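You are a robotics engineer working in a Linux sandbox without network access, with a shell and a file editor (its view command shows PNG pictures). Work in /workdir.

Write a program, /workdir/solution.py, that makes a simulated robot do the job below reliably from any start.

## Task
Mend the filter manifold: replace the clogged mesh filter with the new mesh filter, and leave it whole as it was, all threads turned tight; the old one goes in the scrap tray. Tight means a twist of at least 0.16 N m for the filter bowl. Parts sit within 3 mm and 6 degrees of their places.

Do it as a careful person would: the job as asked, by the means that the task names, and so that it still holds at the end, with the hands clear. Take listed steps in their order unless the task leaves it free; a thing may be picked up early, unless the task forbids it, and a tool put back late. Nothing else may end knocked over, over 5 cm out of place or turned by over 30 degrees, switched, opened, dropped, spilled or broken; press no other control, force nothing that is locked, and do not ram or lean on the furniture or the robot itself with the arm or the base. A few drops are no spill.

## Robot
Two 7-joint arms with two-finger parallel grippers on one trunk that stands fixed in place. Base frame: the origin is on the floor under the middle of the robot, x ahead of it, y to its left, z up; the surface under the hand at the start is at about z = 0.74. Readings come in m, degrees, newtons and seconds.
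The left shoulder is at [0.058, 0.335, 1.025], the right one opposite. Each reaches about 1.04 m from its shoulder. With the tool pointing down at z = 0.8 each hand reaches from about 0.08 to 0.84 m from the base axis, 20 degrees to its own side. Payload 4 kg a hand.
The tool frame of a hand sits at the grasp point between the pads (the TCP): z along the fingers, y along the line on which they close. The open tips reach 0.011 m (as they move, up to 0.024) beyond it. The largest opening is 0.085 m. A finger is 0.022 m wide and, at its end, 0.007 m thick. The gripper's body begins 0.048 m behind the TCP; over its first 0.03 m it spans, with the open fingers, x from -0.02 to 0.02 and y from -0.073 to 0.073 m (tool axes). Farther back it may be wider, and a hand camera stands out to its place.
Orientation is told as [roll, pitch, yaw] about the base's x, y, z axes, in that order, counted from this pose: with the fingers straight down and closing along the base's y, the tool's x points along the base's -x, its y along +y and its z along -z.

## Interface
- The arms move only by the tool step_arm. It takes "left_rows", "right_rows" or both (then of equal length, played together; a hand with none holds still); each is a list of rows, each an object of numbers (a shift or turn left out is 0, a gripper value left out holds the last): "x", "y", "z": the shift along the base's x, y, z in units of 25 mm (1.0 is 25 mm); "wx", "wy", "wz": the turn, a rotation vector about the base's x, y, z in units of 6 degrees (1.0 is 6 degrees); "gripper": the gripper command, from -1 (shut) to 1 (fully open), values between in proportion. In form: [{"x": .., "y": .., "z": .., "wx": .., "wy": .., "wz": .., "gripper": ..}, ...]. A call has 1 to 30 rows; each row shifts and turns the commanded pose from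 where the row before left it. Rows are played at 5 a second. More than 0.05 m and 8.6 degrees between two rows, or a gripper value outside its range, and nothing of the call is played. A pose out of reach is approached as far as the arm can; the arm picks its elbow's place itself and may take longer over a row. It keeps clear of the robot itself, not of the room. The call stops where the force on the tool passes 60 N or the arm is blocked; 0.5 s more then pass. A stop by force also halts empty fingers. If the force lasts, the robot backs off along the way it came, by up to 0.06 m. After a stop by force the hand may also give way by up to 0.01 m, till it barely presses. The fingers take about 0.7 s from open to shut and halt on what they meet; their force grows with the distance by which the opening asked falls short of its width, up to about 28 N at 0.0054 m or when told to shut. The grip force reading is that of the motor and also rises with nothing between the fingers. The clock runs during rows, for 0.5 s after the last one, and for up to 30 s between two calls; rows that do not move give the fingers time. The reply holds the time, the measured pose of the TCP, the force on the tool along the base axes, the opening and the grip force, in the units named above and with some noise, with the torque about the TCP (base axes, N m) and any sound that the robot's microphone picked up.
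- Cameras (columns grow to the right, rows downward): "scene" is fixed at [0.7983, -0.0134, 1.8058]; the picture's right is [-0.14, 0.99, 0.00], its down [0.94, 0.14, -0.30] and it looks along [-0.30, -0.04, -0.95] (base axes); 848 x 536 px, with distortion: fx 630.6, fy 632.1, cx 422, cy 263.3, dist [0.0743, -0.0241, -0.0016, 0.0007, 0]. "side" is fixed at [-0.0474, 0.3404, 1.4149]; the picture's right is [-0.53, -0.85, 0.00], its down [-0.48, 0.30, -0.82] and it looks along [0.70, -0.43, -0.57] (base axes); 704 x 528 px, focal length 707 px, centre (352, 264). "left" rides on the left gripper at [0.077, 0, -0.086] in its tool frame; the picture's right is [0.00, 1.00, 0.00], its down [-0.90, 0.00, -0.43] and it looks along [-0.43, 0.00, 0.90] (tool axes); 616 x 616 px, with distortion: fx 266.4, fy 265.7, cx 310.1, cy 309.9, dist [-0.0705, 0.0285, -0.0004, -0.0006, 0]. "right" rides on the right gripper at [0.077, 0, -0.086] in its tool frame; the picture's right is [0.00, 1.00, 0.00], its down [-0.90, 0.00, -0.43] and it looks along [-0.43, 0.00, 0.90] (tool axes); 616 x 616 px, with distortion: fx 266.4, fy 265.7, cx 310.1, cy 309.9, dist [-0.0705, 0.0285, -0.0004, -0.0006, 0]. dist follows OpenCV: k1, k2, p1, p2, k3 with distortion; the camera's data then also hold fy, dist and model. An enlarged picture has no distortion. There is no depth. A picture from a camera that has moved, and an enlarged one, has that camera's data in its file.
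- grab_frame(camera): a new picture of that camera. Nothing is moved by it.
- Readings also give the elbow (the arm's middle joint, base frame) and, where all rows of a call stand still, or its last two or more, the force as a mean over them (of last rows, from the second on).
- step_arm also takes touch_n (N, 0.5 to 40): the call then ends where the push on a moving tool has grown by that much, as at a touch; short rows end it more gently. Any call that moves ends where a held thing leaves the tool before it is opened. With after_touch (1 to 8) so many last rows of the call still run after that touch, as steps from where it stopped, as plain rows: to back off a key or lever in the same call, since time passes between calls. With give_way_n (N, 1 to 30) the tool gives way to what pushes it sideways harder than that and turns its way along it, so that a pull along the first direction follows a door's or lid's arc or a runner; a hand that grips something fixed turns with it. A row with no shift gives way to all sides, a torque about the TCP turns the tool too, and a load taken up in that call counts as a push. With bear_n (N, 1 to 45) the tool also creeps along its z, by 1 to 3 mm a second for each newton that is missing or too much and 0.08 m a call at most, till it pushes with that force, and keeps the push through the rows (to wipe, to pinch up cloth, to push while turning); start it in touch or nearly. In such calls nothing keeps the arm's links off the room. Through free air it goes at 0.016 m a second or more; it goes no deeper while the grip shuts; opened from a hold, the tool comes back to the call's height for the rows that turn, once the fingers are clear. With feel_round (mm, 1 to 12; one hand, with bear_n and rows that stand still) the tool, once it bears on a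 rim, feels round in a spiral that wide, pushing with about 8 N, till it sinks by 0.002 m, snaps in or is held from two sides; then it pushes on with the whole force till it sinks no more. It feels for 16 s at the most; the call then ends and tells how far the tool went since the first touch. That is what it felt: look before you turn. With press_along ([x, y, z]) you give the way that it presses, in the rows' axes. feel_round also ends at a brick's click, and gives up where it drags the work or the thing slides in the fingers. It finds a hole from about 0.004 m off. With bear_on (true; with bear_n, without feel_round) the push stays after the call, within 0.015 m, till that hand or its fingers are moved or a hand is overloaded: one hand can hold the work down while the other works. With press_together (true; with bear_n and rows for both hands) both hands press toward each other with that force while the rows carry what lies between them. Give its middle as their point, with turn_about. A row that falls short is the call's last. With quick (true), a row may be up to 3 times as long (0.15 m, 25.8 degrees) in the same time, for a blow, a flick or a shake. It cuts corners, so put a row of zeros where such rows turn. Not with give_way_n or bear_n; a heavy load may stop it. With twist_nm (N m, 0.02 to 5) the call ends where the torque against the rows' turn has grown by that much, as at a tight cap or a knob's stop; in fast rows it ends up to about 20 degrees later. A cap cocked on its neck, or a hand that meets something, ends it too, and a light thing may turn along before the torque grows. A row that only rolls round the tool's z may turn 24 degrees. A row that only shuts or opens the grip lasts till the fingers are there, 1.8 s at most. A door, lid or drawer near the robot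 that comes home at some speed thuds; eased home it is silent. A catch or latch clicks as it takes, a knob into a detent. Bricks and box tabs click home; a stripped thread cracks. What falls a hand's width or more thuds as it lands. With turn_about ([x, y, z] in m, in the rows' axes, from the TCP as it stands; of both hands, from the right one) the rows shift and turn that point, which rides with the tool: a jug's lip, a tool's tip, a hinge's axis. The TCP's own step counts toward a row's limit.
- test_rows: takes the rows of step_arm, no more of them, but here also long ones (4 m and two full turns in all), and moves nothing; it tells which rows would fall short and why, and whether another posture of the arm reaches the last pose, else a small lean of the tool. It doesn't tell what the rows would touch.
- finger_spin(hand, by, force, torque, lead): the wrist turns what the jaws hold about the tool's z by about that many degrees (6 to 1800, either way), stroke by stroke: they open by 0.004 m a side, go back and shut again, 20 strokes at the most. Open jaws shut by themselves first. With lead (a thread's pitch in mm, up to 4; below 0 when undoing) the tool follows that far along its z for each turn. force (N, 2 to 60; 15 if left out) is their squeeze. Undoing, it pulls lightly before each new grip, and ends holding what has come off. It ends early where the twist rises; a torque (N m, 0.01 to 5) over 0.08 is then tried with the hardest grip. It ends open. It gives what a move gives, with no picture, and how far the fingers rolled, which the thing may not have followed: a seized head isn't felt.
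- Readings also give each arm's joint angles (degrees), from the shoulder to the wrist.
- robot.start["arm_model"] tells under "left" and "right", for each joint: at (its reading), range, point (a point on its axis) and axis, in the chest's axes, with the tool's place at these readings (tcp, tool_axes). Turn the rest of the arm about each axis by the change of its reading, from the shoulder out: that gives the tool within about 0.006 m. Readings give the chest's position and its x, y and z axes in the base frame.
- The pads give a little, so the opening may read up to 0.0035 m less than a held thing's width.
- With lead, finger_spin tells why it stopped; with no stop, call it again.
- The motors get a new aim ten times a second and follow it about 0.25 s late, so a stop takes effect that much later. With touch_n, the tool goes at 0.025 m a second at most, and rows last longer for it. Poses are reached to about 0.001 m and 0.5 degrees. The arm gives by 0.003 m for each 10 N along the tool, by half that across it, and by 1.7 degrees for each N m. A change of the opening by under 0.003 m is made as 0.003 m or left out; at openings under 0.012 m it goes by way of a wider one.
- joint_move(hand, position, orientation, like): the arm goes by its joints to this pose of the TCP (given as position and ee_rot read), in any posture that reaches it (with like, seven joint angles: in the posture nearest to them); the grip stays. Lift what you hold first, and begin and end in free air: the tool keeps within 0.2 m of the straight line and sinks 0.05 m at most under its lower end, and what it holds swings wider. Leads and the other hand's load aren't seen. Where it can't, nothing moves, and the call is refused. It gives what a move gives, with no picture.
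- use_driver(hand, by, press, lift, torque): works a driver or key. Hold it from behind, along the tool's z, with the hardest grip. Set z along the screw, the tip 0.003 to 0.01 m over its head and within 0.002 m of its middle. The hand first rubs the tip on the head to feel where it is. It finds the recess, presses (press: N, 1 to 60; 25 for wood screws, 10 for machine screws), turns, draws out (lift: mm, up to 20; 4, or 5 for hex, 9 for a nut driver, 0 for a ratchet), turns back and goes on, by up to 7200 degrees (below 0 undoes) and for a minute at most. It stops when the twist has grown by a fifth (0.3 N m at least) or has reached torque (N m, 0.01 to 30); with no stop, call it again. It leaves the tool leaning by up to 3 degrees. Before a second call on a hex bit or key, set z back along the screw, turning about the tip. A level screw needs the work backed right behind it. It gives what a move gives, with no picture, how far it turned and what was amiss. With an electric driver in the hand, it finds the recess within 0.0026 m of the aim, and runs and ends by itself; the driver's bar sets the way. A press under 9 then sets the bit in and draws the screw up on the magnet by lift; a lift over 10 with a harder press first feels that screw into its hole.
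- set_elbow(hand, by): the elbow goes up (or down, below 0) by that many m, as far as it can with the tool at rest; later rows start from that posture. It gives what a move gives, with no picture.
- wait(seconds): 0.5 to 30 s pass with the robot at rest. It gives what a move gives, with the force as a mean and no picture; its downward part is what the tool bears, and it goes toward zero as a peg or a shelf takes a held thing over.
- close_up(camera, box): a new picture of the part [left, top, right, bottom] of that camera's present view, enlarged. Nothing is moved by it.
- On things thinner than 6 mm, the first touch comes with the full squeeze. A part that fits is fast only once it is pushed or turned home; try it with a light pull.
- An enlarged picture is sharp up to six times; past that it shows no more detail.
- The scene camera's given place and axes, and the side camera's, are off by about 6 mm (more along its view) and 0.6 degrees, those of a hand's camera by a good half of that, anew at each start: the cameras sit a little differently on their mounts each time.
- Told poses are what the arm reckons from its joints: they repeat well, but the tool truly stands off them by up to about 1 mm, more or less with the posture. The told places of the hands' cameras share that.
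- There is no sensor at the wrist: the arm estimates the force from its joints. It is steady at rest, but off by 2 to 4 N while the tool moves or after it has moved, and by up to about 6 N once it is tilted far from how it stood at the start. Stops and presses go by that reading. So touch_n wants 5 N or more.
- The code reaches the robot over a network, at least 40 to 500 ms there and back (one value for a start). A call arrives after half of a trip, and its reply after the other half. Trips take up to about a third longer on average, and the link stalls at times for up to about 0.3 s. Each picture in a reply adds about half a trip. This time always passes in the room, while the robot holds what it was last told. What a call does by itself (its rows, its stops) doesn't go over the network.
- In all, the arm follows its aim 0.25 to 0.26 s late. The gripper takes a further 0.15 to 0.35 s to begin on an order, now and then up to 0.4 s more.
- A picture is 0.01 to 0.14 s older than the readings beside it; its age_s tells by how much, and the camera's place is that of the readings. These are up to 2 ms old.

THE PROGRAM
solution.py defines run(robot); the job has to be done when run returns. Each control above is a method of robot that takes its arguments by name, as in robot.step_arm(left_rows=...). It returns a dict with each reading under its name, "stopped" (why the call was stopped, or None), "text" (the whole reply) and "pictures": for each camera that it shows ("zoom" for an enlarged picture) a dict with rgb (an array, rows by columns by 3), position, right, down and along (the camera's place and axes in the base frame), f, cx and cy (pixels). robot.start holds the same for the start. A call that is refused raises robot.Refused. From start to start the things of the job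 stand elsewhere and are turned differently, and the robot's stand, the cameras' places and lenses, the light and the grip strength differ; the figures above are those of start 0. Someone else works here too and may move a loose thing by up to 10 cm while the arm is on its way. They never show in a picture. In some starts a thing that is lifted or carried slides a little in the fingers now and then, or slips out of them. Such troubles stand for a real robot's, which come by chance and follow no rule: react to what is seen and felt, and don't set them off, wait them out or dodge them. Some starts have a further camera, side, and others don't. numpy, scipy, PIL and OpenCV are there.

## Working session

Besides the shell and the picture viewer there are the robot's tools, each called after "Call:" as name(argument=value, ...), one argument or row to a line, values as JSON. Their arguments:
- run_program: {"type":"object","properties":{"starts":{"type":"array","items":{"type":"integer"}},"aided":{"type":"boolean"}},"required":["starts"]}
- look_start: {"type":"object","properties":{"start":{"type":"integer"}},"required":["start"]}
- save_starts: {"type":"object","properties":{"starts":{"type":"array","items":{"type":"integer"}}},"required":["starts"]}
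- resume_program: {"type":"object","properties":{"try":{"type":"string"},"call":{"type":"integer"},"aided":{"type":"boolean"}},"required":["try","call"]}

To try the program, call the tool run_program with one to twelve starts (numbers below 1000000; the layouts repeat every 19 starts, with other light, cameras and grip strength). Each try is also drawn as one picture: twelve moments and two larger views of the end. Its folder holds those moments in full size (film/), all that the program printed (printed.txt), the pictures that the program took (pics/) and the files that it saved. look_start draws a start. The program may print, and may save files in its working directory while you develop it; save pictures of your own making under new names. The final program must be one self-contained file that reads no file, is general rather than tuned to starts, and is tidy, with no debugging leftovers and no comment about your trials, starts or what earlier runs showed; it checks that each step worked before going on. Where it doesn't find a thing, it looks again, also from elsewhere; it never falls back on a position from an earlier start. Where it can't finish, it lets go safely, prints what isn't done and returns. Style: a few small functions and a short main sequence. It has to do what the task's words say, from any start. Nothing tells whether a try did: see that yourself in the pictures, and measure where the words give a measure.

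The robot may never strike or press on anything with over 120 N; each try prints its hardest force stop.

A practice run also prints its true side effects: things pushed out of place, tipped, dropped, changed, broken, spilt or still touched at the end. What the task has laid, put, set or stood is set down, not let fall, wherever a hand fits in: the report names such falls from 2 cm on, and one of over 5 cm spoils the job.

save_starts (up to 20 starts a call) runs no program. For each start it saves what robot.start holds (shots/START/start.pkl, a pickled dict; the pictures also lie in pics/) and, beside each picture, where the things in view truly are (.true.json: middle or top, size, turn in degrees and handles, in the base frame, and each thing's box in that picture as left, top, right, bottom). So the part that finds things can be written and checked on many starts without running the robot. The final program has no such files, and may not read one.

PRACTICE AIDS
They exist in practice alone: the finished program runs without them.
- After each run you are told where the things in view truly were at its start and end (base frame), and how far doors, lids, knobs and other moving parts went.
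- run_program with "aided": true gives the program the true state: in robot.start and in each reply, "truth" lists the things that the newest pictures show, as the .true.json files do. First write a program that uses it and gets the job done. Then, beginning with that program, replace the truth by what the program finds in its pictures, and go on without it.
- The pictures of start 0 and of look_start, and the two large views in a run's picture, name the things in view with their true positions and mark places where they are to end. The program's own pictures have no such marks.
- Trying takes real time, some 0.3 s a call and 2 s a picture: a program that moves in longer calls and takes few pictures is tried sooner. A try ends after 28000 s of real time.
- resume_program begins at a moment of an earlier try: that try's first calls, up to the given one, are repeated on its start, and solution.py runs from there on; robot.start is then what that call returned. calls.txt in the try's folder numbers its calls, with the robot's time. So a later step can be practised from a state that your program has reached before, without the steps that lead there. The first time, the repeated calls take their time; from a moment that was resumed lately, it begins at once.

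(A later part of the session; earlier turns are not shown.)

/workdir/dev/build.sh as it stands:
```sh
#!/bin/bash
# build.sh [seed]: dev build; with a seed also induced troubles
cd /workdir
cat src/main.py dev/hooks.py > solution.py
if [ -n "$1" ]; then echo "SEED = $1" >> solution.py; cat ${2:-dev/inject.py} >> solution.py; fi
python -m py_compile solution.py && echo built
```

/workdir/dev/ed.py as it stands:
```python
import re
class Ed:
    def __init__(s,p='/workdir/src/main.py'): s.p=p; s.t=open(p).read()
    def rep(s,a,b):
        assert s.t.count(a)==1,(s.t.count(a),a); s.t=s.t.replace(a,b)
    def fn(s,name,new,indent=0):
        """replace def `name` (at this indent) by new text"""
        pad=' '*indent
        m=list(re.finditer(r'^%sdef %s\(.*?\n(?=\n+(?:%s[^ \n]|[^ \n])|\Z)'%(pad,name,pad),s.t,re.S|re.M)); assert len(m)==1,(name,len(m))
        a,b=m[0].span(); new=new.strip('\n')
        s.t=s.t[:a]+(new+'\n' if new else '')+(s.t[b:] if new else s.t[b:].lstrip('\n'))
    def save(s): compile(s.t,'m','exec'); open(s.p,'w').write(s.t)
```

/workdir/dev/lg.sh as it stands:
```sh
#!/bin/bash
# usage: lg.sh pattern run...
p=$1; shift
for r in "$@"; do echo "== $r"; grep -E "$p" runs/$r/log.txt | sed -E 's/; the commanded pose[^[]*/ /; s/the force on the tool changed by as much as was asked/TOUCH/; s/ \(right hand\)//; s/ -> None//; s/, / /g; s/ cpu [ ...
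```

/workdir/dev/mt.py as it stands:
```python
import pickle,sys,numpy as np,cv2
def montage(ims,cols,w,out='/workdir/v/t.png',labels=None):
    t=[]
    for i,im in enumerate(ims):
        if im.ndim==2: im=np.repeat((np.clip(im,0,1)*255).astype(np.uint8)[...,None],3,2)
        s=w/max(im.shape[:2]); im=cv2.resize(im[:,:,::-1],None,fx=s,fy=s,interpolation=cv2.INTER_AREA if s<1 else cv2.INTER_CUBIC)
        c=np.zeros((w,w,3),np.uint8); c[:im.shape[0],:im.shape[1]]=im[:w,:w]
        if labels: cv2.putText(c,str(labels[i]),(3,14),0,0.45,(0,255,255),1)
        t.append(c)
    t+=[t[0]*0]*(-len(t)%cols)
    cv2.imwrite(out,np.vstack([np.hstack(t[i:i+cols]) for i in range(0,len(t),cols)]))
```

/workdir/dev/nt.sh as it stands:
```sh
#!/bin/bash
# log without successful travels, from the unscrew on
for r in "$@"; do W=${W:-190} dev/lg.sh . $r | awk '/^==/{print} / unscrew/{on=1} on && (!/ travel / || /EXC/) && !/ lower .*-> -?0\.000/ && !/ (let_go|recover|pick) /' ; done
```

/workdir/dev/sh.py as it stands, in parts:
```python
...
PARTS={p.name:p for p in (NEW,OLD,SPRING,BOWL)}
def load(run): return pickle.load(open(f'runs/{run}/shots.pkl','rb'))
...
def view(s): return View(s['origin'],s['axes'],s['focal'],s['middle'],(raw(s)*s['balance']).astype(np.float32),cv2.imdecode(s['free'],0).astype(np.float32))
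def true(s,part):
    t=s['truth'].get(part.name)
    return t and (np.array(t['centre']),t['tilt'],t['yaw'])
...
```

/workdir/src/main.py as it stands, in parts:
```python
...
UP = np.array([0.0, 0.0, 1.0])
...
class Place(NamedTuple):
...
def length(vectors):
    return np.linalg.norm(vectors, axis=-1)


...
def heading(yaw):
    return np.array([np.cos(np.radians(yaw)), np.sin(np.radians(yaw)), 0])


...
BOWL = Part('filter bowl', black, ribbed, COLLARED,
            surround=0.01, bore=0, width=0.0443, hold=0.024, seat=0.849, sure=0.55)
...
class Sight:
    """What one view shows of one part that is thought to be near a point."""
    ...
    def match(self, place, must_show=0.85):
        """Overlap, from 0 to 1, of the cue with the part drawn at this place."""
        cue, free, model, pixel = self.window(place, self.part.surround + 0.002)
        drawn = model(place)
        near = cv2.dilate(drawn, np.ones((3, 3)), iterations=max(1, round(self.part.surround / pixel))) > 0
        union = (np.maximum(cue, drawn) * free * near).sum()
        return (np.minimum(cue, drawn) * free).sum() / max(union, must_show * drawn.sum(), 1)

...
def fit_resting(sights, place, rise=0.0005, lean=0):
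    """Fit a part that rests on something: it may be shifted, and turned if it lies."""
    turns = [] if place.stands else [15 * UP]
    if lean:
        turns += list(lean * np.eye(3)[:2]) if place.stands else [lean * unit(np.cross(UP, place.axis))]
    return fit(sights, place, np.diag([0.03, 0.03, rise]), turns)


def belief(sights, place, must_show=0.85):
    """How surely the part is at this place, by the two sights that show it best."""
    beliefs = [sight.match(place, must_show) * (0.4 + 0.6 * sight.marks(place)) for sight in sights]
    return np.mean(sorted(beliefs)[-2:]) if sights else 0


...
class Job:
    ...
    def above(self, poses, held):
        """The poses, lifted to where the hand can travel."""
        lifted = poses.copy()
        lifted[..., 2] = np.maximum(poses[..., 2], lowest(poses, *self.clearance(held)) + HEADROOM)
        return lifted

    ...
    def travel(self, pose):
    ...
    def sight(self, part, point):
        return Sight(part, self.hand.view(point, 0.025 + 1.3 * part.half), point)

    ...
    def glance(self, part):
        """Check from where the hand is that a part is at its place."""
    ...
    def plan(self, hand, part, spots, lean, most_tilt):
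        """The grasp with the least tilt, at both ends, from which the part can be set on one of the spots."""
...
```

```bash
cd /workdir; W=190 dev/lg.sh 'glance.*EXC|recognise|seat belief' 018_start48 018_start49 018_start50 018_start51 018_start54 018_start57 | cut -c1-190
```

```text
== 018_start48
 recognise #9 P([.6736 -.135 .8381]|[. . 1.000]) belief 0.82 [(0.8 1.0) (0.75 1.0) (0.74 1.0) (0.83 1.0)] err [-1.4 0. -2.9] tilt 0/0
 recognise #14 P([.6004 -.1176 .7762]|[. . 1.000]) belief 0.76 [(0.76 1.0) (0.72 1.0) (0.68 1.0) (0.75 1.0)] err [-1.6 0.4 -1.8] tilt 0/0
343 glance clogged -> EXC the clogged mesh filter is not at its place #24 match 0.55 marks 1.00 err [-0.4 -0.6 -1. ] tilt 0/0
 seat belief #26 0.00 
 recognise #30 P([.667 .0988 .7817]|[. . 1.000]) belief 0.76 [(0.78 1.0) (0.43 0.47) (0.47 0.64) (0.74 1.0)] err [-2. 1.8 -0.3] tilt 0/0
406 glance new -> EXC the new mesh filter is not at its place #32 match 0.74 marks 1.00 err [-1.6 0.4 -1.8] tilt 0/0
 seat belief #34 0.00 err [ 72.4 -16.5 48. ] tilt 0/0
 recognise #38 P([.6012 -.1171 .7766]|[. . 1.000]) belief 0.77 [(0.81 1.0) (0.73 1.0) (0.71 1.0) (0.73 1.0)] err [-0.8 0.9 -1.4] tilt 0/0
456 glance new -> EXC the new mesh filter is not at its place #39 match 0.70 marks 1.00 err [-0.8 0.9 -1.4] tilt 0/0
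 seat belief #41 0.00 err [ 72.4 -16.5 48. ] tilt 0/0
 recognise #45 P([.6012 -.1172 .7765]|[. . 1.000]) belief 0.79 [(0.84 1.0) (0.74 1.0) (0.72 1.0) (0.73 1.0)] err [-0.8 0.8 -1.5] tilt 0/0
509 glance new -> EXC the new mesh filter is not at its place #46 match 0.69 marks 1.00 err [-0.8 0.8 -1.5] tilt 0/0
 seat belief #48 0.00 err [ 72.4 -16.5 48. ] tilt 0/0
 recognise #52 P([.6012 -.1172 .7764]|[. . 1.000]) belief 0.77 [(0.83 1.0) (0.71 1.0) (0.7 1.0) (0.71 1.0)] err [-0.8 0.8 -1.6] tilt 0/0
555 glance new -> EXC the new mesh filter is not at its place #53 match 0.70 marks 1.00 err [-0.8 0.8 -1.6] tilt 0/0
 seat belief #55 0.00 err [ 72.4 -16.5 48. ] tilt 0/0
 recognise #59 P([.6011 -.1171 .7768]|[. . 1.000]) belief 0.78 [(0.8 1.0) (0.72 1.0) (0.74 1.0) (0.76 1.0)] err [-0.9 0.9 -1.2] tilt 0/0
611 glance new -> EXC the new mesh filter is not at its place #60 match 0.70 marks 1.00 err [-0.9 0.9 -1.2] tilt 0/0
 seat belief #62 0.00 err [ 72.4 -16.5 48. ] tilt 0/0
 recognise #66 P([.6011 -.1172 .7767]|[. . 1.000]) belief 0.77 [(0.81 1.0) (0.72 1.0) (0.73 1.0) (0.72 1.0)] err [-0.9 0.8 -1.3] tilt 0/0
664 glance new -> EXC the new mesh filter is not at its place #67 match 0.71 marks 1.00 err [-0.9 0.8 -1.3] tilt 0/0
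 seat belief #69 0.00 err [ 72.4 -16.5 48. ] tilt 0/0
 recognise #73 P([.6012 -.1172 .7764]|[. . 1.000]) belief 0.78 [(0.83 1.0) (0.72 1.0) (0.72 1.0) (0.73 1.0)] err [-0.8 0.8 -1.6] tilt 0/0
715 glance new -> EXC the new mesh filter is not at its place #74 match 0.70 marks 1.00 err [-0.8 0.8 -1.6] tilt 0/0
 seat belief #76 0.00 err [ 72.4 -16.5 48. ] tilt 0/0
 recognise #80 P([.6012 -.1171 .7765]|[. . 1.000]) belief 0.78 [(0.83 1.0) (0.74 1.0) (0.71 1.0) (0.74 1.0)] err [-0.8 0.9 -1.5] tilt 0/0
758 glance new -> EXC the new mesh filter is not at its place #81 match 0.71 marks 1.00 err [-0.8 0.9 -1.5] tilt 0/0
 seat belief #83 0.00 err [ 72.4 -16.5 48. ] tilt 0/0
 recognise #87 P([.6011 -.1173 .7766]|[. . 1.000]) belief 0.78 [(0.82 1.0) (0.73 1.0) (0.73 1.0) (0.73 1.0)] err [-0.9 0.7 -1.4] tilt 0/0
 recognise #100 P([.6744 -.1344 .8386]|[. . 1.000]) belief 0.79 [(0.78 1.0) (0.78 1.0) (0.74 1.0) (0.8 1.0)] err [-0.6 0.6 -2.4] tilt 0/0
== 018_start49
 recognise #9 P([.5748 -.1354 .8412]|[. . 1.000]) belief 0.81 [(0.8 1.0) (0.8 1.0) (0.81 1.0) (0.82 1.0)] err [-0.2 -0.4 0.2] tilt 0/0
 recognise #14 P([.6476 -.1505 .7792]|[. . 1.000]) belief 0.87 [(0.84 1.0) (0.86 1.0) (0.87 1.0) (0.81 1.0)] err [-0.4 0.5 1.2] tilt 0/0
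332 glance clogged -> EXC the clogged mesh filter is not at its place #24 match 0.67 marks 1.00 err [-1.3 0.3 -1. ] tilt 0/0
 seat belief #26 0.01 
 recognise #30 P([.595 .0957 .7833]|[. . 1.000]) belief 0.79 [(0.81 1.0) (0.77 1.0) (0.65 1.0) (0.69 1.0)] err [-1. 0.7 1.3] tilt 0/0
 recognise #44 P([.5746 -.1351 .8411]|[. . 1.000]) belief 0.81 [(0.81 1.0) (0.82 1.0) (0.81 1.0) (0.81 1.0)] err [-0.4 -0.1 0.1] tilt 0/0
== 018_start50
 recognise #9 P([.5756 .0641 .8413]|[. . 1.000]) belief 0.83 [(0.81 1.0) (0.86 1.0) (0.78 1.0) (0.62 1.0)] err [ 0.6 -0.9 0.3] tilt 0/0
 recognise #18 P([.6932 -.1403 .7795]|[. . 1.000]) belief 0.89 [(0.89 1.0) (0.87 1.0) (0.88 1.0) (0.87 1.0)] err [ 0.2 -0.3 1.5] tilt 0/0
469 glance bowl -> EXC the filter bowl is not at its place #38 match 0.55 marks 1.00 err [-0.2 0.1 0. ] tilt 0/0
 seat belief #40 0.82 err [-0.2 0.1 0. ] tilt 0/0
 recognise #44 P([.5756 .0644 .8408]|[. . 1.000]) belief 0.84 [(0.81 1.0) (0.86 1.0) (0.79 1.0) (0.53 1.0)] err [ 0.6 -0.6 -0.2] tilt 0/0
== 018_start51
 recognise #9 P([.6255 .0146 .8411]|[. . 1.000]) belief 0.83 [(0.8 1.0) (0.82 1.0) (0.83 1.0) (0.74 1.0)] err [ 0.5 -0.4 0.1] tilt 0/0
 recognise #21 P([.5298 -.1752 .7792]|[. . 1.000]) belief 0.86 [(0.85 1.0) (0.86 1.0) (0.84 1.0) (0.84 1.0)] err [ 0.8 -0.2 1.2] tilt 0/0
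370 glance clogged -> EXC the clogged mesh filter is not at its place #31 match 0.56 marks 1.00 err [-1. -0.5 -1. ] tilt 0/0
 seat belief #33 0.00 
 recognise #37 P([.6474 .2194 .7827]|[. . 1.000]) belief 0.73 [(0.74 1.0) (0.79 0.0) (0.8 0.0) (0.73 1.0)] err [ 0.4 -0.6 0.7] tilt 0/0
 recognise #51 P([.6254 .0146 .841]|[. . 1.000]) belief 0.81 [(0.81 1.0) (0.8 1.0) (0.82 1.0) (0.74 1.0)] err [ 0.4 -0.4 -0. ] tilt 0/0
== 018_start54
 recognise #9 P([.5253 -.0356 .8408]|[. . 1.000]) belief 0.82 [(0.81 1.0) (0.84 1.0) (0.81 1.0) (0.7 1.0)] err [ 0.3 -0.6 -0.2] tilt 0/0
 recognise #14 P([.6181 .0564 .7789]|[. . 1.000]) belief 0.90 [(0.87 1.0) (0.88 1.0) (0.9 1.0) (0.9 1.0)] err [0.1 0.4 0.9] tilt 0/0
 seat belief #24 0.00 
 recognise #29 P([.5216 .0794 .7791]|[. . 1.000]) belief 0.83 [(0.88 0.84) (0.88 0.88) (0.78 1.0) (0.85 1.0)] err [-0.4 0.4 1.1] tilt 0/0
 recognise #46 P([.5251 -.0353 .8408]|[. . 1.000]) belief 0.82 [(0.82 1.0) (0.82 1.0) (0.82 1.0) (0.71 1.0)] err [ 0.1 -0.3 -0.2] tilt 0/0
== 018_start57
 recognise #9 P([.5755 -.036 .8418]|[. . 1.000]) belief 0.79 [(0.73 1.0) (0.76 1.0) (0.81 1.0) (0.71 1.0)] err [ 0.5 -1. 0.8] tilt 0/0
 recognise #14 P([.6439 -.0891 .7797]|[. . 1.000]) belief 0.88 [(0.86 1.0) (0.88 1.0) (0.85 1.0) (0.88 1.0)] err [-0.1 -0.1 1.7] tilt 0/0
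356 glance clogged -> EXC the clogged mesh filter is not at its place #24 match 0.61 marks 1.00 err [-0.1 -0.1 -1. ] tilt 0/0
 seat belief #26 0.00 
 recognise #30 P([.5961 .1937 .7839]|[. . 1.000]) belief 0.73 [(0.76 1.0) (0.75 0.0) (0.75 0.0) (0.71 1.0)] err [ 0.1 -0.3 1.9] tilt 0/0
 recognise #44 P([.5754 -.0358 .8414]|[. . 1.000]) belief 0.82 [(0.79 1.0) (0.82 1.0) (0.81 1.0) (0.69 1.0)] err [ 0.4 -0.8 0.4] tilt 0/0
```

```bash
cd /workdir; W=200 dev/nt.sh 018_start56 | head -70; cat dev/sh.py
```

```text
== 018_start56
250/630 unscrew 
250/636 choose bowl set aside -> (right,([.5747 -.0343 .8801 345 .],0.0683,[.3945 -.1552 .74],345,0)) 
256 glance bowl #15 match 0.84 marks 1.00 err [-0.3 0.7 0. ] tilt 0/0
266 ease_off 
272 check_grip #16 P([-.0002 .0002 .0308]|[. . -1.000]) match 0.95 err [0.4 0.3 0.8] tilt 0/0
 STOP 6: TOUCH [.3943 -.1552 .8243] [-1.0 -0.6 -1.5] 0.24
281 glance bowl #17 match 0.93 marks 1.00 err [0.5 0.8 0. ] tilt 0/0
281/693 set_down [.3945 -.1552 .74] 345 0 
281/698 choose spring set aside -> (right,([.5747 -.0343 .8906 345 .],0.0454,[.4845 -.2152 .74],285,0)) 
289 glance spring #18 match 0.64 marks 1.00 err [-0.3 0.7 0. ] tilt 0/0
300 check_grip #19 P([-.0015 -.0002 .0167]|[. . -1.000]) match 0.91 err [ 0.3 -0.3 0.4] tilt 0/1
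 STOP 7: TOUCH [.4848 -.2138 .7665] [-0.8 -0.5 0.5] 0.28
309 glance spring #20 match 0.77 marks 1.00 err [-0.5 -0.2 0. ] tilt 0/0
309/748 set_down [.4845 -.2152 .74] 285 0 
314/758 find_tray 
314/763 choose clogged in the scrap tray -> (right,([.5733 -.0339 .8443 345 10],0.0498,[.5949 .1945 .743],15,0)) 
322 glance clogged #22 match 0.69 marks 1.00 err [-0.3 0.7 0. ] tilt 0/0
327 lower [.5733 -.0339 .8443 345 10] -> -0.001359 [.5733 -.0341 .8429 -15 10] gap 0.0499 F[-0.4 1.2 0.2] j[8 56 -52 78 56 66 95]
 STOP 8: the held thing left the tool [.5897 .1479 .8489] [0.2 -1.5 -0.8] 0.01
333 travel [.5935 .1941 .8158 15 10] -> EXC the clogged mesh filter slipped out [.5897 .1479 .8489 8 10] gap 0.0000 F[0.2 -1.5 -0.8] j[30 69 -54 43 58 79 124]
333/794 set_down [.5949 .1945 .743] 15 0 -> EXC the clogged mesh filter slipped out 
 seat belief #24 0.00 
 recognise #29 P([.6599 .0957 .7548]|[-.75 .67 .]) belief 0.84 [(0.83 1.0) (0.85 1.0) (0.84 1.0) (0.84 1.0)] err [-1.1 -0.3 1.8] tilt 90/90
370 find clogged [.5897 .1479 .8489] 
370 find_again clogged [.5897 .1479 .8489] 
370/873 choose clogged in the scrap tray -> (left,([.6599 .0957 .7682 138 .],0.0498,[.5949 .1945 .743],270,90)) 
398/904 go_home [.3599 -.4796 1.119 -50 .1] gap 0.0848 F[-0.6 1.0 0.5] j[-45 4 -20 90 1 87 155]
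421/945 calibrate [ 3.5 3. -1.5] [ 0.08 0.42 -0. ]
429 glance clogged -> EXC the clogged mesh filter is not at its place #35 match 0.64 marks 1.00 err [-1.1 -0.3 1.8] tilt 90/90
442 go_home [.3601 .4798 1.120 50 -.1] gap 0.0853 F[-1.2 0.4 -0.2] j[-45 4 -20 89 2 87 155]
 seat belief #37 0.00 
 recognise #41 P([.6599 .0958 .7543]|[-.75 .67 .]) belief 0.88 [(0.83 1.0) (0.85 1.0) (0.88 1.0) (0.87 1.0)] err [-1.1 -0.2 1.3] tilt 90/90
477 find clogged [.6599 .0949 .8879] P([.6599 .0957 .7548]|[-.75 .67 .]) 
477 find_again clogged [.6599 .0949 .8879] 
477/1045 choose clogged in the scrap tray -> (left,([.6599 .0958 .7677 138 .],0.0498,[.5949 .1945 .743],270,90)) 
502/1074 go_home [.3599 -.4797 1.120 -50 .] gap 0.0848 F[-0.6 0.3 -1.1] j[-42 4 -16 89 1 87 155]
510 glance clogged -> EXC the clogged mesh filter is not at its place #42 match 0.64 marks 1.00 err [-1.1 -0.2 1.3] tilt 90/90
519 go_home [.3595 .4794 1.119 50 .2] gap 0.0853 F[0.7 -0.5 -0.2] j[-42 3 -16 90 1 87 156]
 seat belief #44 0.00 
 recognise #48 P([.6599 .0958 .7544]|[-.75 .67 .]) belief 0.87 [(0.84 1.0) (0.85 1.0) (0.88 1.0) (0.86 1.0)] err [-1.1 -0.2 1.4] tilt 90/90
550 find clogged [.6603 .0954 .888] P([.6599 .0958 .7543]|[-.75 .67 .]) 
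550 find_again clogged [.6603 .0954 .888] 
550/1161 choose clogged in the scrap tray -> (left,([.6599 .0958 .7678 138 .],0.0498,[.5949 .1945 .743],270,90)) 
572/1189 go_home [.3599 -.4802 1.120 -50 .1] gap 0.0848 F[0.3 0.0 1.1] j[-39 3 -14 90 1 87 156]
577 glance clogged -> EXC the clogged mesh filter is not at its place #49 match 0.65 marks 1.00 err [-1.1 -0.2 1.4] tilt 90/90
588 go_home [.3594 .4804 1.120 50 .1] gap 0.0853 F[0.5 0.1 -0.7] j[-40 3 -14 90 1 87 156]
 seat belief #51 0.00 
 recognise #55 P([.66 .0959 .7545]|[-.75 .67 .]) belief 0.87 [(0.84 1.0) (0.86 1.0) (0.88 1.0) (0.86 1.0)] err [-1. -0.1 1.5] tilt 90/90
623 find clogged [.66 .0965 .888] P([.6599 .0958 .7544]|[-.75 .67 .]) 
623 find_again clogged [.66 .0965 .888] 
623/1282 choose clogged in the scrap tray -> (left,([.66 .0959 .7679 138 .],0.0498,[.5949 .1945 .743],270,90)) 
649/1302 go_home [.3601 -.4803 1.120 -50 -.1] gap 0.0848 F[-0.3 -0.7 0.0] j[-40 4 -15 89 1 87 156]
655 glance clogged -> EXC the clogged mesh filter is not at its place #56 match 0.65 marks 1.00 err [-1. -0.1 1.5] tilt 90/90
666 go_home [.3606 .4797 1.120 50 .3] gap 0.0853 F[0.3 -0.9 0.5] j[-38 3 -12 90 1 87 156]
 seat belief #58 0.00 
 recognise #62 P([.6599 .0959 .7545]|[.74 -.67 -.]) belief 0.86 [(0.82 1.0) (0.77 1.0) (0.89 1.0) (0.84 1.0)] err [-1.1 -0.1 1.5] tilt 90/90
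699 find clogged [.6603 .0973 .889] P([.66 .0959 .7545]|[-.75 .67 .]) 
699 find_again clogged [.6603 .0973 .889] 
699/1377 choose clogged in the scrap tray -> (left,([.6599 .0959 .7679 138 .],0.0498,[.5949 .1945 .743],270,90)) 
723/1399 go_home [.3597 -.4801 1.120 -50 .2] gap 0.0848 F[0.3 0.1 0.1] j[-41 3 -16 90 1 87 156]
730 glance clogged -> EXC the clogged mesh filter is not at its place #63 match 0.64 marks 1.00 err [-1.1 -0.1 1.5] tilt 90/90
739 go_home [.3599 .4801 1.120 50 .1] gap 0.0853 F[1.3 0.2 -0.4] j[-40 3 -15 90 1 87 155]
 seat belief #65 0.00 
 recognise #69 P([.6599 .0958 .7546]|[-.75 .67 .]) belief 0.86 [(0.83 1.0) (0.84 1.0) (0.86 1.0) (0.85 1.0)] err [-1.1 -0.2 1.6] tilt 90/90
775 find clogged [.6598 .0951 .8874] P([.6599 .0959 .7545]|[-.74 .67 .]) 
775 find_again clogged [.6598 .0951 .8874] 
775/1468 choose clogged in the scrap tray -> (left,([.6599 .0958 .7679 138 .],0.0498,[.5949 .1945 .743],270,90)) 
794/1483 go_home [.3601 -.4799 1.120 -50 .2] gap 0.0848 F[-0.2 1.2 0.3] j[-41 3 -15 90 1 87 156]
800 glance clogged -> EXC the clogged mesh filter is not at its place #70 match 0.63 marks 1.00 err [-1.1 -0.2 1.6] tilt 90/90
import sys,time,pickle,glob; sys.path.insert(0,'src'); sys.path.insert(0,'dev')
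from main import *
import main
from mt import montage
PARTS={p.name:p for p in (NEW,OLD,SPRING,BOWL)}
def load(run): return pickle.load(open(f'runs/{run}/shots.pkl','rb'))
def raw(s): return cv2.imdecode(s['jpg'],1)
def view(s): return View(s['origin'],s['axes'],s['focal'],s['middle'],(raw(s)*s['balance']).astype(np.float32),cv2.imdecode(s['free'],0).astype(np.float32))
def true(s,part):
    t=s['truth'].get(part.name)
    return t and (np.array(t['centre']),t['tilt'],t['yaw'])
def overlay(s,part,place,im=None,col=(255,0,0)):
    im=raw(s).copy() if im is None else im; v=view(s)
    d=draw(part,place,v,np.zeros(2),im.shape[:2])
    im[cv2.morphologyEx(d,cv2.MORPH_GRADIENT,np.ones((2,2)))>0.1]=col
    im[cv2.morphologyEx(v.free,cv2.MORPH_GRADIENT,np.ones((2,2)))>0.1]=(255,255,0)
    return im
if __name__=='__main__':
    ims=[];lab=[]
    for a in sys.argv[3:]:
        run,ids=a.split(':'); D=load(run)['shots']
        for i in map(int,ids.split(',')):
            s=D[i]; lab.append(f'{run} #{i} {s["caller"]}')
            if 'part' in s:
                p=PARTS[s['part']]; t=true(s,p)
                ims+=[overlay(s,p,Place(t[0],UP)) if t and t[1]<20 else raw(s),Sight(p,view(s),s['args'][0]).cue]; lab.append('')
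            else: ims.append(raw(s))
    montage(ims,int(sys.argv[1]),int(sys.argv[2]),labels=lab)
```

```bash
cd /workdir; ls runs | tr '\n' ' '; du -sh runs; nproc; python dev/sh.py 4 380 018_start48:24,32 018_start50:38 018_start56:35
```

```text
002_start1 003_start8 004_start8 005_start12 005_start3 005_start8 006_start14 006_start2 006_start7 006_start9 007_start0 007_start12 007_start15 007_start2 007_start3 007_start5 007_start6 007_start8 008_start1 008_start10 008_start11 008_start13 008_start14 008_start16 008_start17 008_start18 008_start19 008_start4 008_start7 008_start9 009_start0 010_start0 010_start11 010_start3 010_start6 011_start20 011_start21 011_start22 011_start23 011_start24 011_start25 011_start26 011_start27 011_start28 011_start29 011_start30 011_start31 012_start20 013_start32 013_start33 013_start34 013_start35 013_start36 013_start37 013_start38 013_start39 013_start40 013_start41 013_start42 013_start43 014_start32 014_start34 014_start35 014_start38 014_start41 014_start42 014_start43 014_start44 014_start45 014_start46 014_start47 014_start48 015_start48 016_start46 017_start46 018_start46 018_start48 018_start49 018_start50 018_start51 018_start52 018_start53 018_start54 018_start55 018_start56 018_start57 018_start58 4.6G	runs
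2
```

View /workdir/v/t.png

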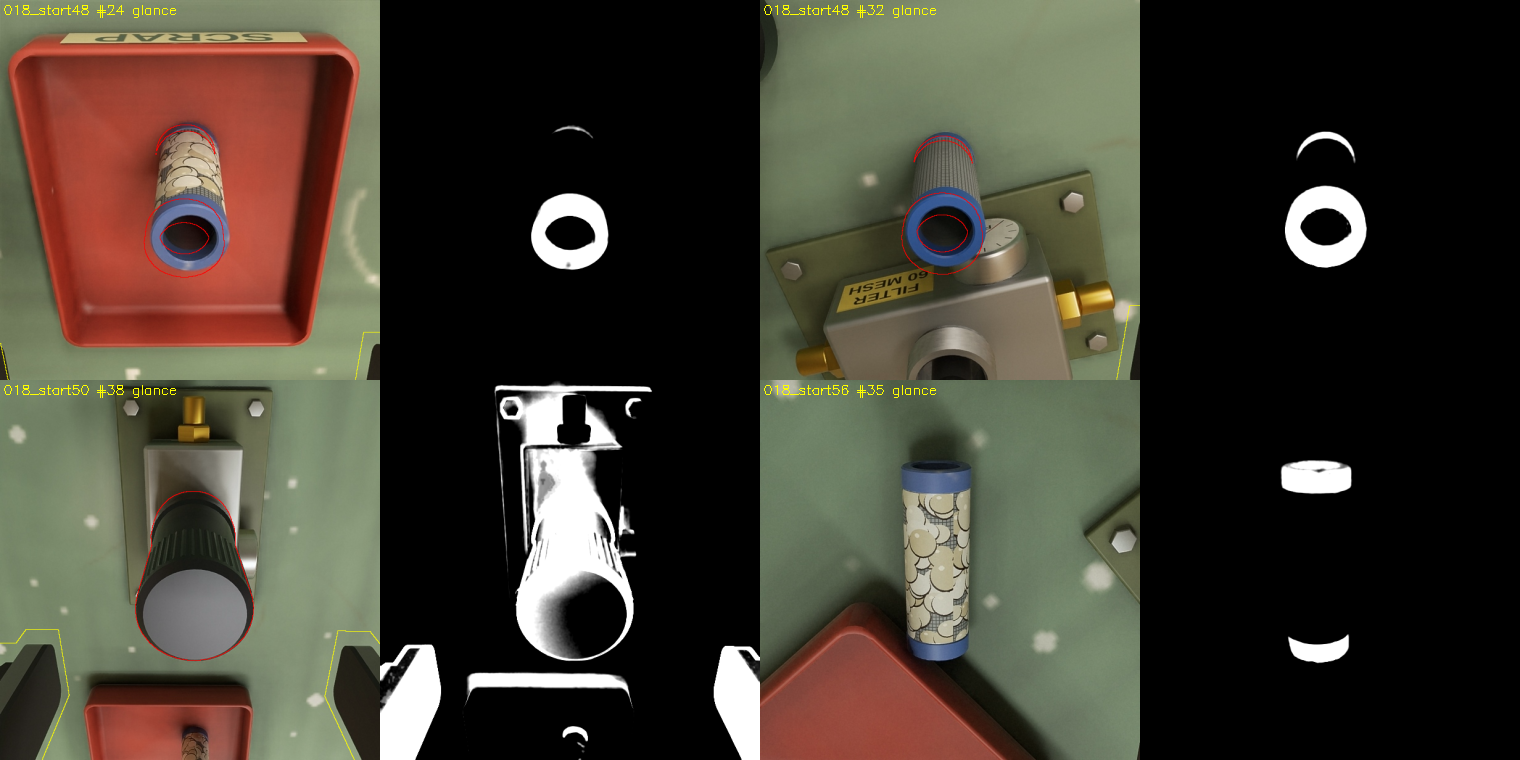

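```bash
cd /workdir; cat > dev/t10.py <<'EOF'
import sys; sys.path.insert(0,'dev')
from sh import *
import os
out=[]
rng=np.random.default_rng(0)
for run in sorted(glob.glob('runs/01[348]_*')):
    run=os.path.basename(run)
    try: D=load(run)
    except Exception: continue
    for i,s in enumerate(D['shots']):
        if s['caller']!='glance' or 'part' not in s: continue
        p=PARTS[s['part']]; t=true(s,p)
        if not t: continue
        c=s['args'][0]
        ax=UP if t[1]<20 else -UP if t[1]>160 else heading(t[2]+90)
        if length(c-t[0])>0.004: continue
        si=Sight(p,view(s),c)
        if abs(ax[2])<0.5:
            ax=max((heading(t[2]+k) for k in (0,90,180,270)),key=lambda a:si.match(Place(c,a),.5))
        stem=length((c-D['axis'])[:2])<0.01
        row=[run,i,p.name,bool(stem),abs(ax[2])>0.5]
        for d in (0,0.006,0.01,0.02):
            if stem and d: row+=[0,0,0]; continue
            pl=Place(c+d*heading(rng.uniform(0,360)),ax); f=fit_resting([si],pl)
            row+=[si.match(pl,.5),si.match(f,.5),length(f.centre-pl.centre)*1e3]
        out.append(row)
pickle.dump(out,open('/tmp/t10.pkl','wb'))
EOF
time python dev/t10.py; cat > dev/t10b.py <<'EOF'
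import pickle,numpy as np
out=pickle.load(open('/tmp/t10.pkl','rb'))
for name in sorted({r[2] for r in out}):
  for stem in (True,False):
    for st in (True,False):
        R=np.array([r[5:] for r in out if r[2]==name and r[3]==stem and r[4]==st],float)
        if len(R):
            print(name,'stem',stem,'stands',st,len(R))
            for k in range(1 if stem else 4):
                print('   ',k,' | '.join(' '.join('%.2f'%v for v in np.percentile(R[:,3*k+j],[0,5,50,95,100])) for j in range(3)))
EOF
python dev/t10b.py
```

```text
clogged mesh filter stem True stands True 31
    0 0.53 0.59 0.64 0.72 0.73 | 0.66 0.67 0.71 0.75 0.75 | 0.14 0.26 0.88 1.78 2.23
clogged mesh filter stem False stands True 23
    0 0.51 0.55 0.68 0.82 0.84 | 0.61 0.71 0.80 0.87 0.88 | 0.27 0.34 1.45 2.76 2.84
    1 0.18 0.19 0.26 0.36 0.38 | 0.61 0.70 0.80 0.87 0.88 | 4.16 4.62 6.82 8.33 8.59
    2 0.12 0.12 0.17 0.22 0.23 | 0.61 0.70 0.80 0.87 0.88 | 7.64 8.11 9.81 11.30 11.54
    3 0.11 0.11 0.16 0.21 0.23 | 0.13 0.13 0.79 0.87 0.88 | 6.15 6.30 19.36 21.32 22.71
clogged mesh filter stem False stands False 21
    0 0.62 0.63 0.65 0.86 0.88 | 0.80 0.81 0.89 0.92 0.93 | 0.57 0.63 1.83 2.03 2.73
    1 0.16 0.19 0.44 0.55 0.59 | 0.80 0.81 0.89 0.92 0.93 | 3.71 3.94 6.15 7.61 7.87
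    2 0.01 0.01 0.19 0.32 0.43 | 0.80 0.81 0.89 0.93 0.93 | 7.29 8.25 10.66 11.56 11.90
    3 0.00 0.00 0.00 0.14 0.14 | 0.00 0.00 0.88 0.92 0.93 | 1.39 2.13 19.29 21.56 21.64
filter bowl stem True stands True 59
    0 0.55 0.78 0.84 0.87 0.88 | 0.56 0.79 0.85 0.88 0.88 | 0.17 0.33 0.85 1.98 18.36
filter bowl stem False stands True 78
    0 0.14 0.65 0.86 0.92 0.93 | 0.11 0.66 0.89 0.94 0.95 | 0.16 0.33 0.98 2.64 10.53
    1 0.18 0.52 0.70 0.79 0.82 | 0.11 0.66 0.89 0.94 0.95 | 3.96 4.63 6.00 8.10 14.65
    2 0.19 0.45 0.62 0.72 0.75 | 0.11 0.66 0.89 0.94 0.95 | 2.16 8.29 9.96 11.40 19.59
    3 0.24 0.26 0.43 0.57 0.60 | 0.11 0.65 0.89 0.94 0.95 | 17.39 18.75 19.94 22.01 28.99
filter bowl stem False stands False 9
    0 0.78 0.78 0.84 0.92 0.93 | 0.83 0.83 0.84 0.93 0.93 | 1.22 1.35 2.13 5.36 6.06
    1 0.69 0.69 0.76 0.84 0.85 | 0.83 0.83 0.84 0.93 0.93 | 4.38 4.40 6.82 9.96 11.15
    2 0.60 0.61 0.66 0.75 0.78 | 0.83 0.83 0.84 0.93 0.93 | 8.61 9.20 11.55 14.37 14.90
    3 0.42 0.42 0.48 0.53 0.53 | 0.83 0.83 0.84 0.93 0.93 | 20.08 20.13 21.12 24.26 25.46
filter spring stem True stands True 63
    0 0.53 0.61 0.68 0.76 0.82 | 0.51 0.53 0.68 0.76 0.84 | 0.19 0.83 3.18 16.18 17.13
filter spring stem False stands True 57
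    0 0.51 0.55 0.67 0.72 0.77 | 0.56 0.64 0.70 0.76 0.79 | 0.19 0.37 1.10 2.63 2.89
    1 0.18 0.20 0.28 0.42 0.48 | 0.56 0.64 0.70 0.76 0.79 | 3.79 4.63 5.95 6.98 7.14
    2 0.07 0.13 0.17 0.22 0.26 | 0.56 0.64 0.70 0.76 0.79 | 8.24 8.60 10.28 11.69 12.83
    3 0.02 0.03 0.10 0.19 0.19 | 0.56 0.64 0.70 0.76 0.79 | 17.42 18.54 19.51 20.95 21.67
new mesh filter stem True stands True 26
    0 0.56 0.59 0.65 0.72 0.75 | 0.59 0.60 0.74 0.77 0.79 | 0.36 0.41 0.99 1.65 1.78
new mesh filter stem False stands True 35
    0 0.69 0.70 0.84 0.90 0.90 | 0.89 0.90 0.91 0.92 0.93 | 0.31 0.32 0.65 1.55 1.66
    1 0.20 0.24 0.28 0.36 0.37 | 0.89 0.90 0.91 0.92 0.93 | 4.52 4.67 5.99 7.43 7.51
    2 0.13 0.13 0.18 0.22 0.28 | 0.89 0.90 0.91 0.92 0.93 | 8.52 9.00 9.88 11.20 11.49
    3 0.11 0.13 0.17 0.23 0.28 | 0.13 0.16 0.90 0.92 0.92 | 0.82 4.58 19.54 21.06 21.46
new mesh filter stem False stands False 11
    0 0.73 0.74 0.87 0.89 0.90 | 0.90 0.90 0.92 0.92 0.92 | 0.31 0.35 0.62 1.41 1.46
    1 0.14 0.15 0.27 0.60 0.61 | 0.90 0.90 0.92 0.92 0.92 | 5.04 5.24 6.28 6.93 7.32
    2 0.00 0.00 0.01 0.37 0.41 | 0.90 0.90 0.92 0.92 0.92 | 9.48 9.55 10.25 10.94 11.06
    3 0.00 0.00 0.05 0.17 0.17 | 0.00 0.00 0.91 0.92 0.92 | 2.59 3.38 20.22 20.52 20.58
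real	2m19.109s
user	2m18.267s
sys	0m3.864s
```

```bash
cd /workdir; python - <<'EOF'
import pickle,numpy as np
out=pickle.load(open('/tmp/t10.pkl','rb'))
for r in out:
    if r[2]=='filter bowl' and (r[5]<0.74 or r[7]>4): print(r[:5],np.round(r[5:8],2))
EOF
```

```text
['013_start39', 54, 'filter bowl', False, np.False_] [0.78 0.83 6.06]
['014_start35', 61, 'filter bowl', False, np.False_] [0.8  0.84 4.08]
['014_start35', 79, 'filter bowl', False, np.False_] [0.8  0.83 4.31]
['014_start35', 90, 'filter bowl', False, np.True_] [0.14 0.11 2.55]
['014_start38', 56, 'filter bowl', False, np.True_] [0.74 0.74 0.49]
['014_start38', 58, 'filter bowl', False, np.True_] [0.73 0.74 1.23]
['014_start38', 59, 'filter bowl', False, np.True_] [0.67 0.67 1.53]
['014_start38', 61, 'filter bowl', False, np.True_] [0.72 0.72 0.97]
['014_start38', 77, 'filter bowl', False, np.True_] [0.68 0.67 1.  ]
['014_start38', 85, 'filter bowl', False, np.True_] [0.68 0.67 0.66]
['014_start38', 86, 'filter bowl', False, np.True_] [0.67 0.67 0.54]
['014_start41', 53, 'filter bowl', False, np.True_] [0.56 0.59 8.81]
['014_start41', 55, 'filter bowl', True, np.True_] [0.65 0.64 1.27]
['014_start47', 47, 'filter bowl', False, np.True_] [ 0.48  0.53 10.53]
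['018_start50', 36, 'filter bowl', False, np.True_] [0.57 0.59 8.58]
['018_start50', 38, 'filter bowl', True, np.True_] [ 0.55  0.56 18.36]
```

```bash
cd /workdir; python dev/sh.py 6 260 014_start35:90 014_start41:53,55 014_start47:47 018_start50:36 014_start38:85
```

```text
(no output)
```

View /workdir/v/t.png

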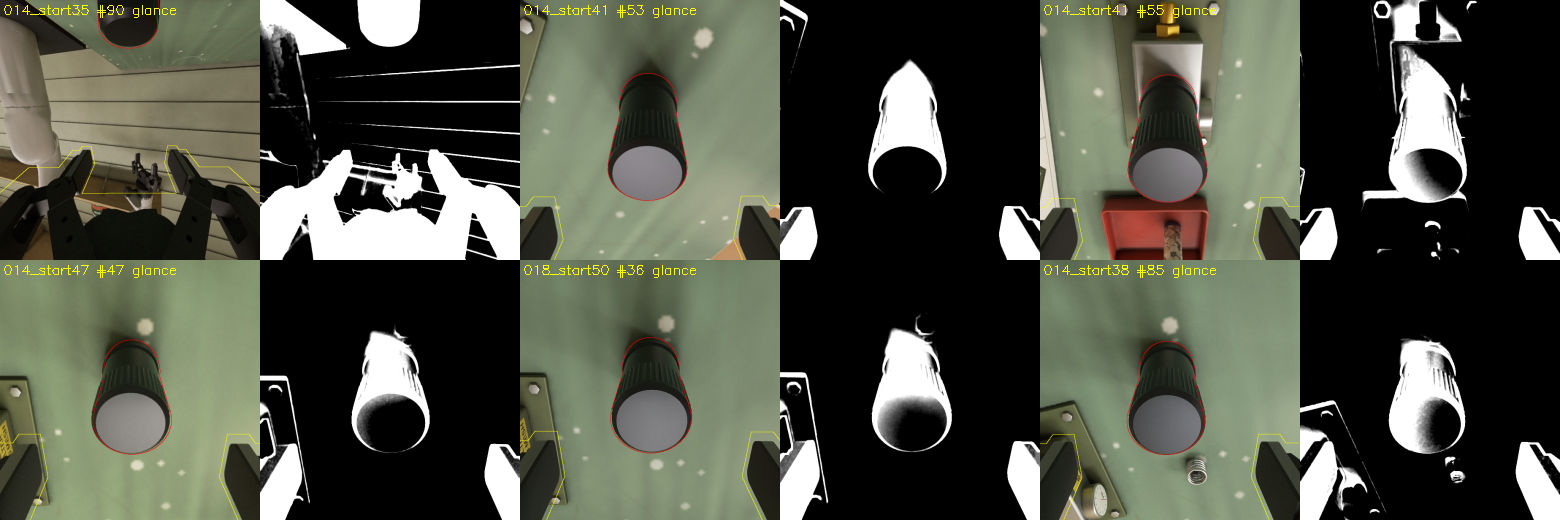

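```bash
cd /workdir; cat > dev/t11.py <<'EOF'
import sys; sys.path.insert(0,'dev')
from sh import *
import os
neg=[];pos=[]
for run in sorted(glob.glob('runs/01[348]_*')):
    run=os.path.basename(run)
    try: D=load(run)
    except Exception: continue
    for i,s in enumerate(D['shots']):
        if s.get('part')!=BOWL.name or s['caller'] not in('find_again','inspect','<genexpr>'): continue
        c=s['args'][0]
        if length((c-D['axis'])[:2])>0.006: continue
        t=true(s,BOWL); there=bool(t) and length((t[0]-D['axis'])[:2])<0.005
        si=Sight(BOWL,view(s),c); pl=Place(D['axis']+(t[0][2] if there else BOWL.seat)*UP,UP)
        (pos if there else neg).append((round(float(belief([si],pl)),2),round(float(si.match(pl)),2),run,i))
print(len(pos),sorted(pos)[:12]); print(len(neg),sorted(neg)[::-1][:14])
EOF
time python dev/t11.py
```

```text
224 [(0.53, 0.53, '018_start46', 41), (0.55, 0.55, '018_start50', 44), (0.56, 0.56, '018_start46', 9), (0.57, 0.57, '014_start46', 9), (0.58, 0.58, '014_start47', 9), (0.62, 0.62, '013_start40', 9), (0.62, 0.62, '014_start34', 9), (0.63, 0.63, '013_start33', 63), (0.63, 0.63, '013_start40', 51), (0.63, 0.63, '018_start52', 38), (0.63, 0.63, '018_start53', 39), (0.64, 0.64, '018_start50', 9)]
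48 [(0.54, 0.54, '014_start46', 28), (0.53, 0.53, '014_start46', 29), (0.41, 0.41, '014_start38', 51), (0.31, 0.31, '014_start38', 50), (0.3, 0.3, '014_start47', 49), (0.28, 0.28, '014_start35', 72), (0.26, 0.26, '014_start35', 92), (0.23, 0.23, '014_start45', 17), (0.23, 0.23, '014_start35', 81), (0.23, 0.23, '014_start34', 16), (0.23, 0.23, '013_start39', 57), (0.22, 0.22, '014_start47', 78), (0.22, 0.22, '014_start35', 63), (0.22, 0.22, '014_start35', 17)]
real	0m28.782s
user	0m27.085s
sys	0m1.885s
```

```bash
cd /workdir; cat > /tmp/e2.py <<'EOF'
import sys; sys.path.insert(0,'dev')
from ed import Ed
e=Ed()
e.rep("seat=0.849, sure=0.55)","seat=0.849, sure=0.45)")
e.rep("""            there = sight.match(place, 0.5) > max(0.4, sight.match(fit_resting([sight], place), 0.5) - 0.18)
""","""            fitted = fit_resting([sight], place)
            before, after = sight.match(place, 0.5), sight.match(fitted, 0.5)
            there = after > 0.4 and (length(fitted.centre - place.centre) < part.radius / 3 or after < before + 0.1)
""")
e.rep("""        hand = self.hand
        self.travel(self.above(plan.grasp, None))
        self.glance(part)
""","""        hand, centre = self.hand, self.places[part].centre
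        self.travel(self.above(plan.grasp, None))
        if length(centre - self.last_pick) > 0.004:  # else a search has just confirmed this place
            self.last_pick = centre
            self.glance(part)
""")
e.rep("""        self.places = {}
""","""        self.places, self.last_pick = {}, np.zeros(3)
""")
e.save()
EOF
python /tmp/e2.py; dev/build.sh; awk 'length>120' src/main.py; W=200 dev/nt.sh 018_start54 | head -60
```

```text
built
== 018_start54
273/611 unscrew 
273/622 choose bowl set aside -> (right,([.5253 -.0352 .8801 345 .],0.0683,[.3753 -.1256 .74],345,0)) 
280 glance bowl #15 match 0.85 marks 1.00 err [ 0.3 -0.2 0. ] tilt 0/0
286 lower [.5253 -.0352 .8801 345 .] -> -9.484e-05 [.5246 -.0353 .88 -15 -.] gap 0.0680 F[0.7 -0.2 -0.9] j[3 59 -67 76 53 78 96]
291 ease_off 
299 check_grip #16 P([-.0007 -.0003 .0328]|[-. -. -1.000]) match 0.96 err [-0.1 -0.5 -2.1] tilt 0/0
 STOP 7: TOUCH [.374 -.1243 .8243] [1.8 -0.4 -4.1] 0.07
304 lower [.3746 -.1251 .8258 345 .] -> -0.001507 [.374 -.1243 .8243 -15 -.] gap 0.0449 F[1.8 -0.4 -4.1] j[-9 50 -68 116 58 57 76]
311 glance bowl #17 match 0.88 marks 1.00 err [ 0.3 -0.6 0. ] tilt 0/0
311/685 set_down [.3753 -.1256 .74] 345 0 
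311/692 choose spring set aside -> (right,([.5253 -.0352 .8906 330 .],0.0454,[.3753 -.0056 .74],330,0)) 
319 glance spring #18 match 0.64 marks 1.00 err [ 0.3 -0.2 0. ] tilt 0/0
324 lower [.5253 -.0352 .8906 330 .] -> -8.125e-05 [.5263 -.0357 .8905 -30 -.] gap 0.0452 F[1.5 -0.8 -1.7] j[3 56 -64 76 50 78 84]
333 check_grip #19 P([.0008 -.0001 .016]|[. . -1.000]) match 0.90 err [ 0.4 0. -0.2] tilt 0/0
 STOP 6: TOUCH [.3757 -.0059 .7661] [1.6 0.6 -1.1] -0.1
345 glance spring #20 match 0.68 marks 1.00 err [ 0.3 -0.6 0. ] tilt 0/0
345/754 set_down [.3753 -.0056 .74] 330 0 
350/761 find_tray 
350/766 choose clogged in the scrap tray -> (right,([.5253 -.0352 .8444 330 .],0.0498,[.5207 .1945 .743],330,0)) 
356 glance clogged #22 match 0.70 marks 0.88 err [ 0.3 -0.2 0. ] tilt 0/0
 STOP 8: the held thing left the tool [.5216 .1301 .8608] [1.2 -0.9 -2.5] -0.13
370 travel [.5202 .1948 .8167 330 -.2] -> EXC the clogged mesh filter slipped out [.5216 .1301 .8608 -30 -.] gap 0.0000 F[1.2 -0.9 -2.5] j[27 67 -59 48 52 84 82]
370/796 set_down [.5207 .1945 .743] 330 0 -> EXC the clogged mesh filter slipped out 
 seat belief #24 0.00 
 recognise #29 P([.5216 .0794 .7791]|[. . 1.000]) belief 0.83 [(0.88 0.84) (0.88 0.88) (0.78 1.0) (0.85 1.0)] err [-0.4 0.4 1.1] tilt 0/0
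411 find clogged [.5216 .1301 .8608] 
411 find_again clogged [.5216 .1301 .8608] 
411/862 choose clogged in the scrap tray -> (right,([.5216 .0794 .7975 120 .],0.0498,[.5207 .1945 .743],120,0)) 
422 glance clogged #30 match 0.82 marks 1.00 err [-0.4 0.4 1.1] tilt 0/0
435 check_grip #31 P([-.0001 . .018]|[-. -. -1.000]) match 0.31 err [-0.5 0.3 2.5] tilt 0/0
 STOP 6: TOUCH [.5201 .1956 .8024] [1.1 -0.2 -2.2] -0.07
 STOP 3: TOUCH [.521 .1954 .8022] [0.3 -1.3 -0.1] -0.11
441 lower [.5208 .1944 .799 120 .1] -> 0.003245 [.521 .1954 .8022 120 .1] gap 0.0258 F[0.3 -1.3 -0.1] j[45 70 -16 33 15 78 -114]
448 glance clogged #32 match 0.51 marks 1.00 err [-0.3 -0.5 -1. ] tilt 0/0
448/918 set_down [.5207 .1945 .743] 120 0 
461/935 find_tray 
461/937 choose new on the manifold -> (right,([.6181 .0564 .7972 . .],0.0498,[.5253 -.0352 .788],345,0)) 
467 glance new #34 match 0.88 marks 1.00 err [0.1 0.4 0.9] tilt 0/0
476 lower [.6181 .0564 .7972 . .] -> 0.001058 [.6175 .0574 .7983 -.2 .] gap 0.0500 F[2.5 0.2 -1.5] j[19 75 -61 42 59 83 124]
484 check_grip #35 P([-.0009 . .0205]|[. -. -1.000]) match 0.91 err [ 0.5 -0.2 -0.3] tilt 0/0
 STOP 24: TOUCH [.5247 -.0344 .8464] [1.4 -1.1 -0.7] 0.08
498 glance new #36 match 0.65 marks 1.00 err [ 0.3 -0.2 0. ] tilt 0/0
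498/998 set_down [.5253 -.0352 .788] 345 0 
498/999 choose spring on the manifold -> (right,([.3753 -.0056 .7666 345 .],0.0454,[.5253 -.0352 .864],330,0)) 
503 glance spring #37 match 0.65 marks 1.00 err [ 0.3 -0.6 0. ] tilt 0/0
512 lower [.3753 -.0056 .7666 345 .] -> -0.001181 [.3748 -.0058 .7654 -15 .] gap 0.0452 F[3.3 -1.6 -2.0] j[12 58 -56 104 60 54 69]
519 check_grip #38 P([.0001 .0003 .0184]|[-. . -1.000]) match 0.87 err [ 0.9 0.5 -2.7] tilt 0/1
 STOP 10: TOUCH [.525 -.0351 .8898] [2.6 -2.0 -1.2] -0.01
526 lower [.5252 -.0355 .8924 330 .1003] -> -0.002639 [.525 -.0351 .8898 -30 .4] gap 0.0211 F[2.6 -2.0 -1.2] j[4 54 -60 76 47 75 85]
532 glance spring #39 match 0.69 marks 1.00 err [ 0.3 -0.2 0. ] tilt 0/0
532/1058 set_down [.5253 -.0352 .864] 330 0 
532/1059 choose bowl on the manifold -> (right,([.3753 -.1256 .8241 330 .],0.0683,[.5253 -.0352 .796],330,0)) 
538 glance bowl #40 match 0.89 marks 1.00 err [ 0.3 -0.6 0. ] tilt 0/0
544 lower [.3753 -.1256 .8241 330 .] -> -0.001095 [.375 -.1265 .823 -30 -.] gap 0.0683 F[2.0 0.2 -1.8] j[-6 45 -60 116 52 51 67]
552 check_grip #41 P([.0008 .0002 .0303]|[-. . -1.000]) match 0.98 err [0.1 1. 0.7] tilt 0/1
 STOP 24: TOUCH [.5253 -.0354 .88] [-0.6 0.5 -1.9] 0.07
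567 glance bowl #42 match 0.84 marks 1.00 err [ 0.3 -0.2 0. ] tilt 0/0
567/1123 set_down [.5253 -.0352 .796] 330 0 
 STOP finger_spin the twist at the wrist rose to the torque asked for 242.0 3 [.5252 -.0346 .8691] [1.6 0.0 -1.3] -0.07
```

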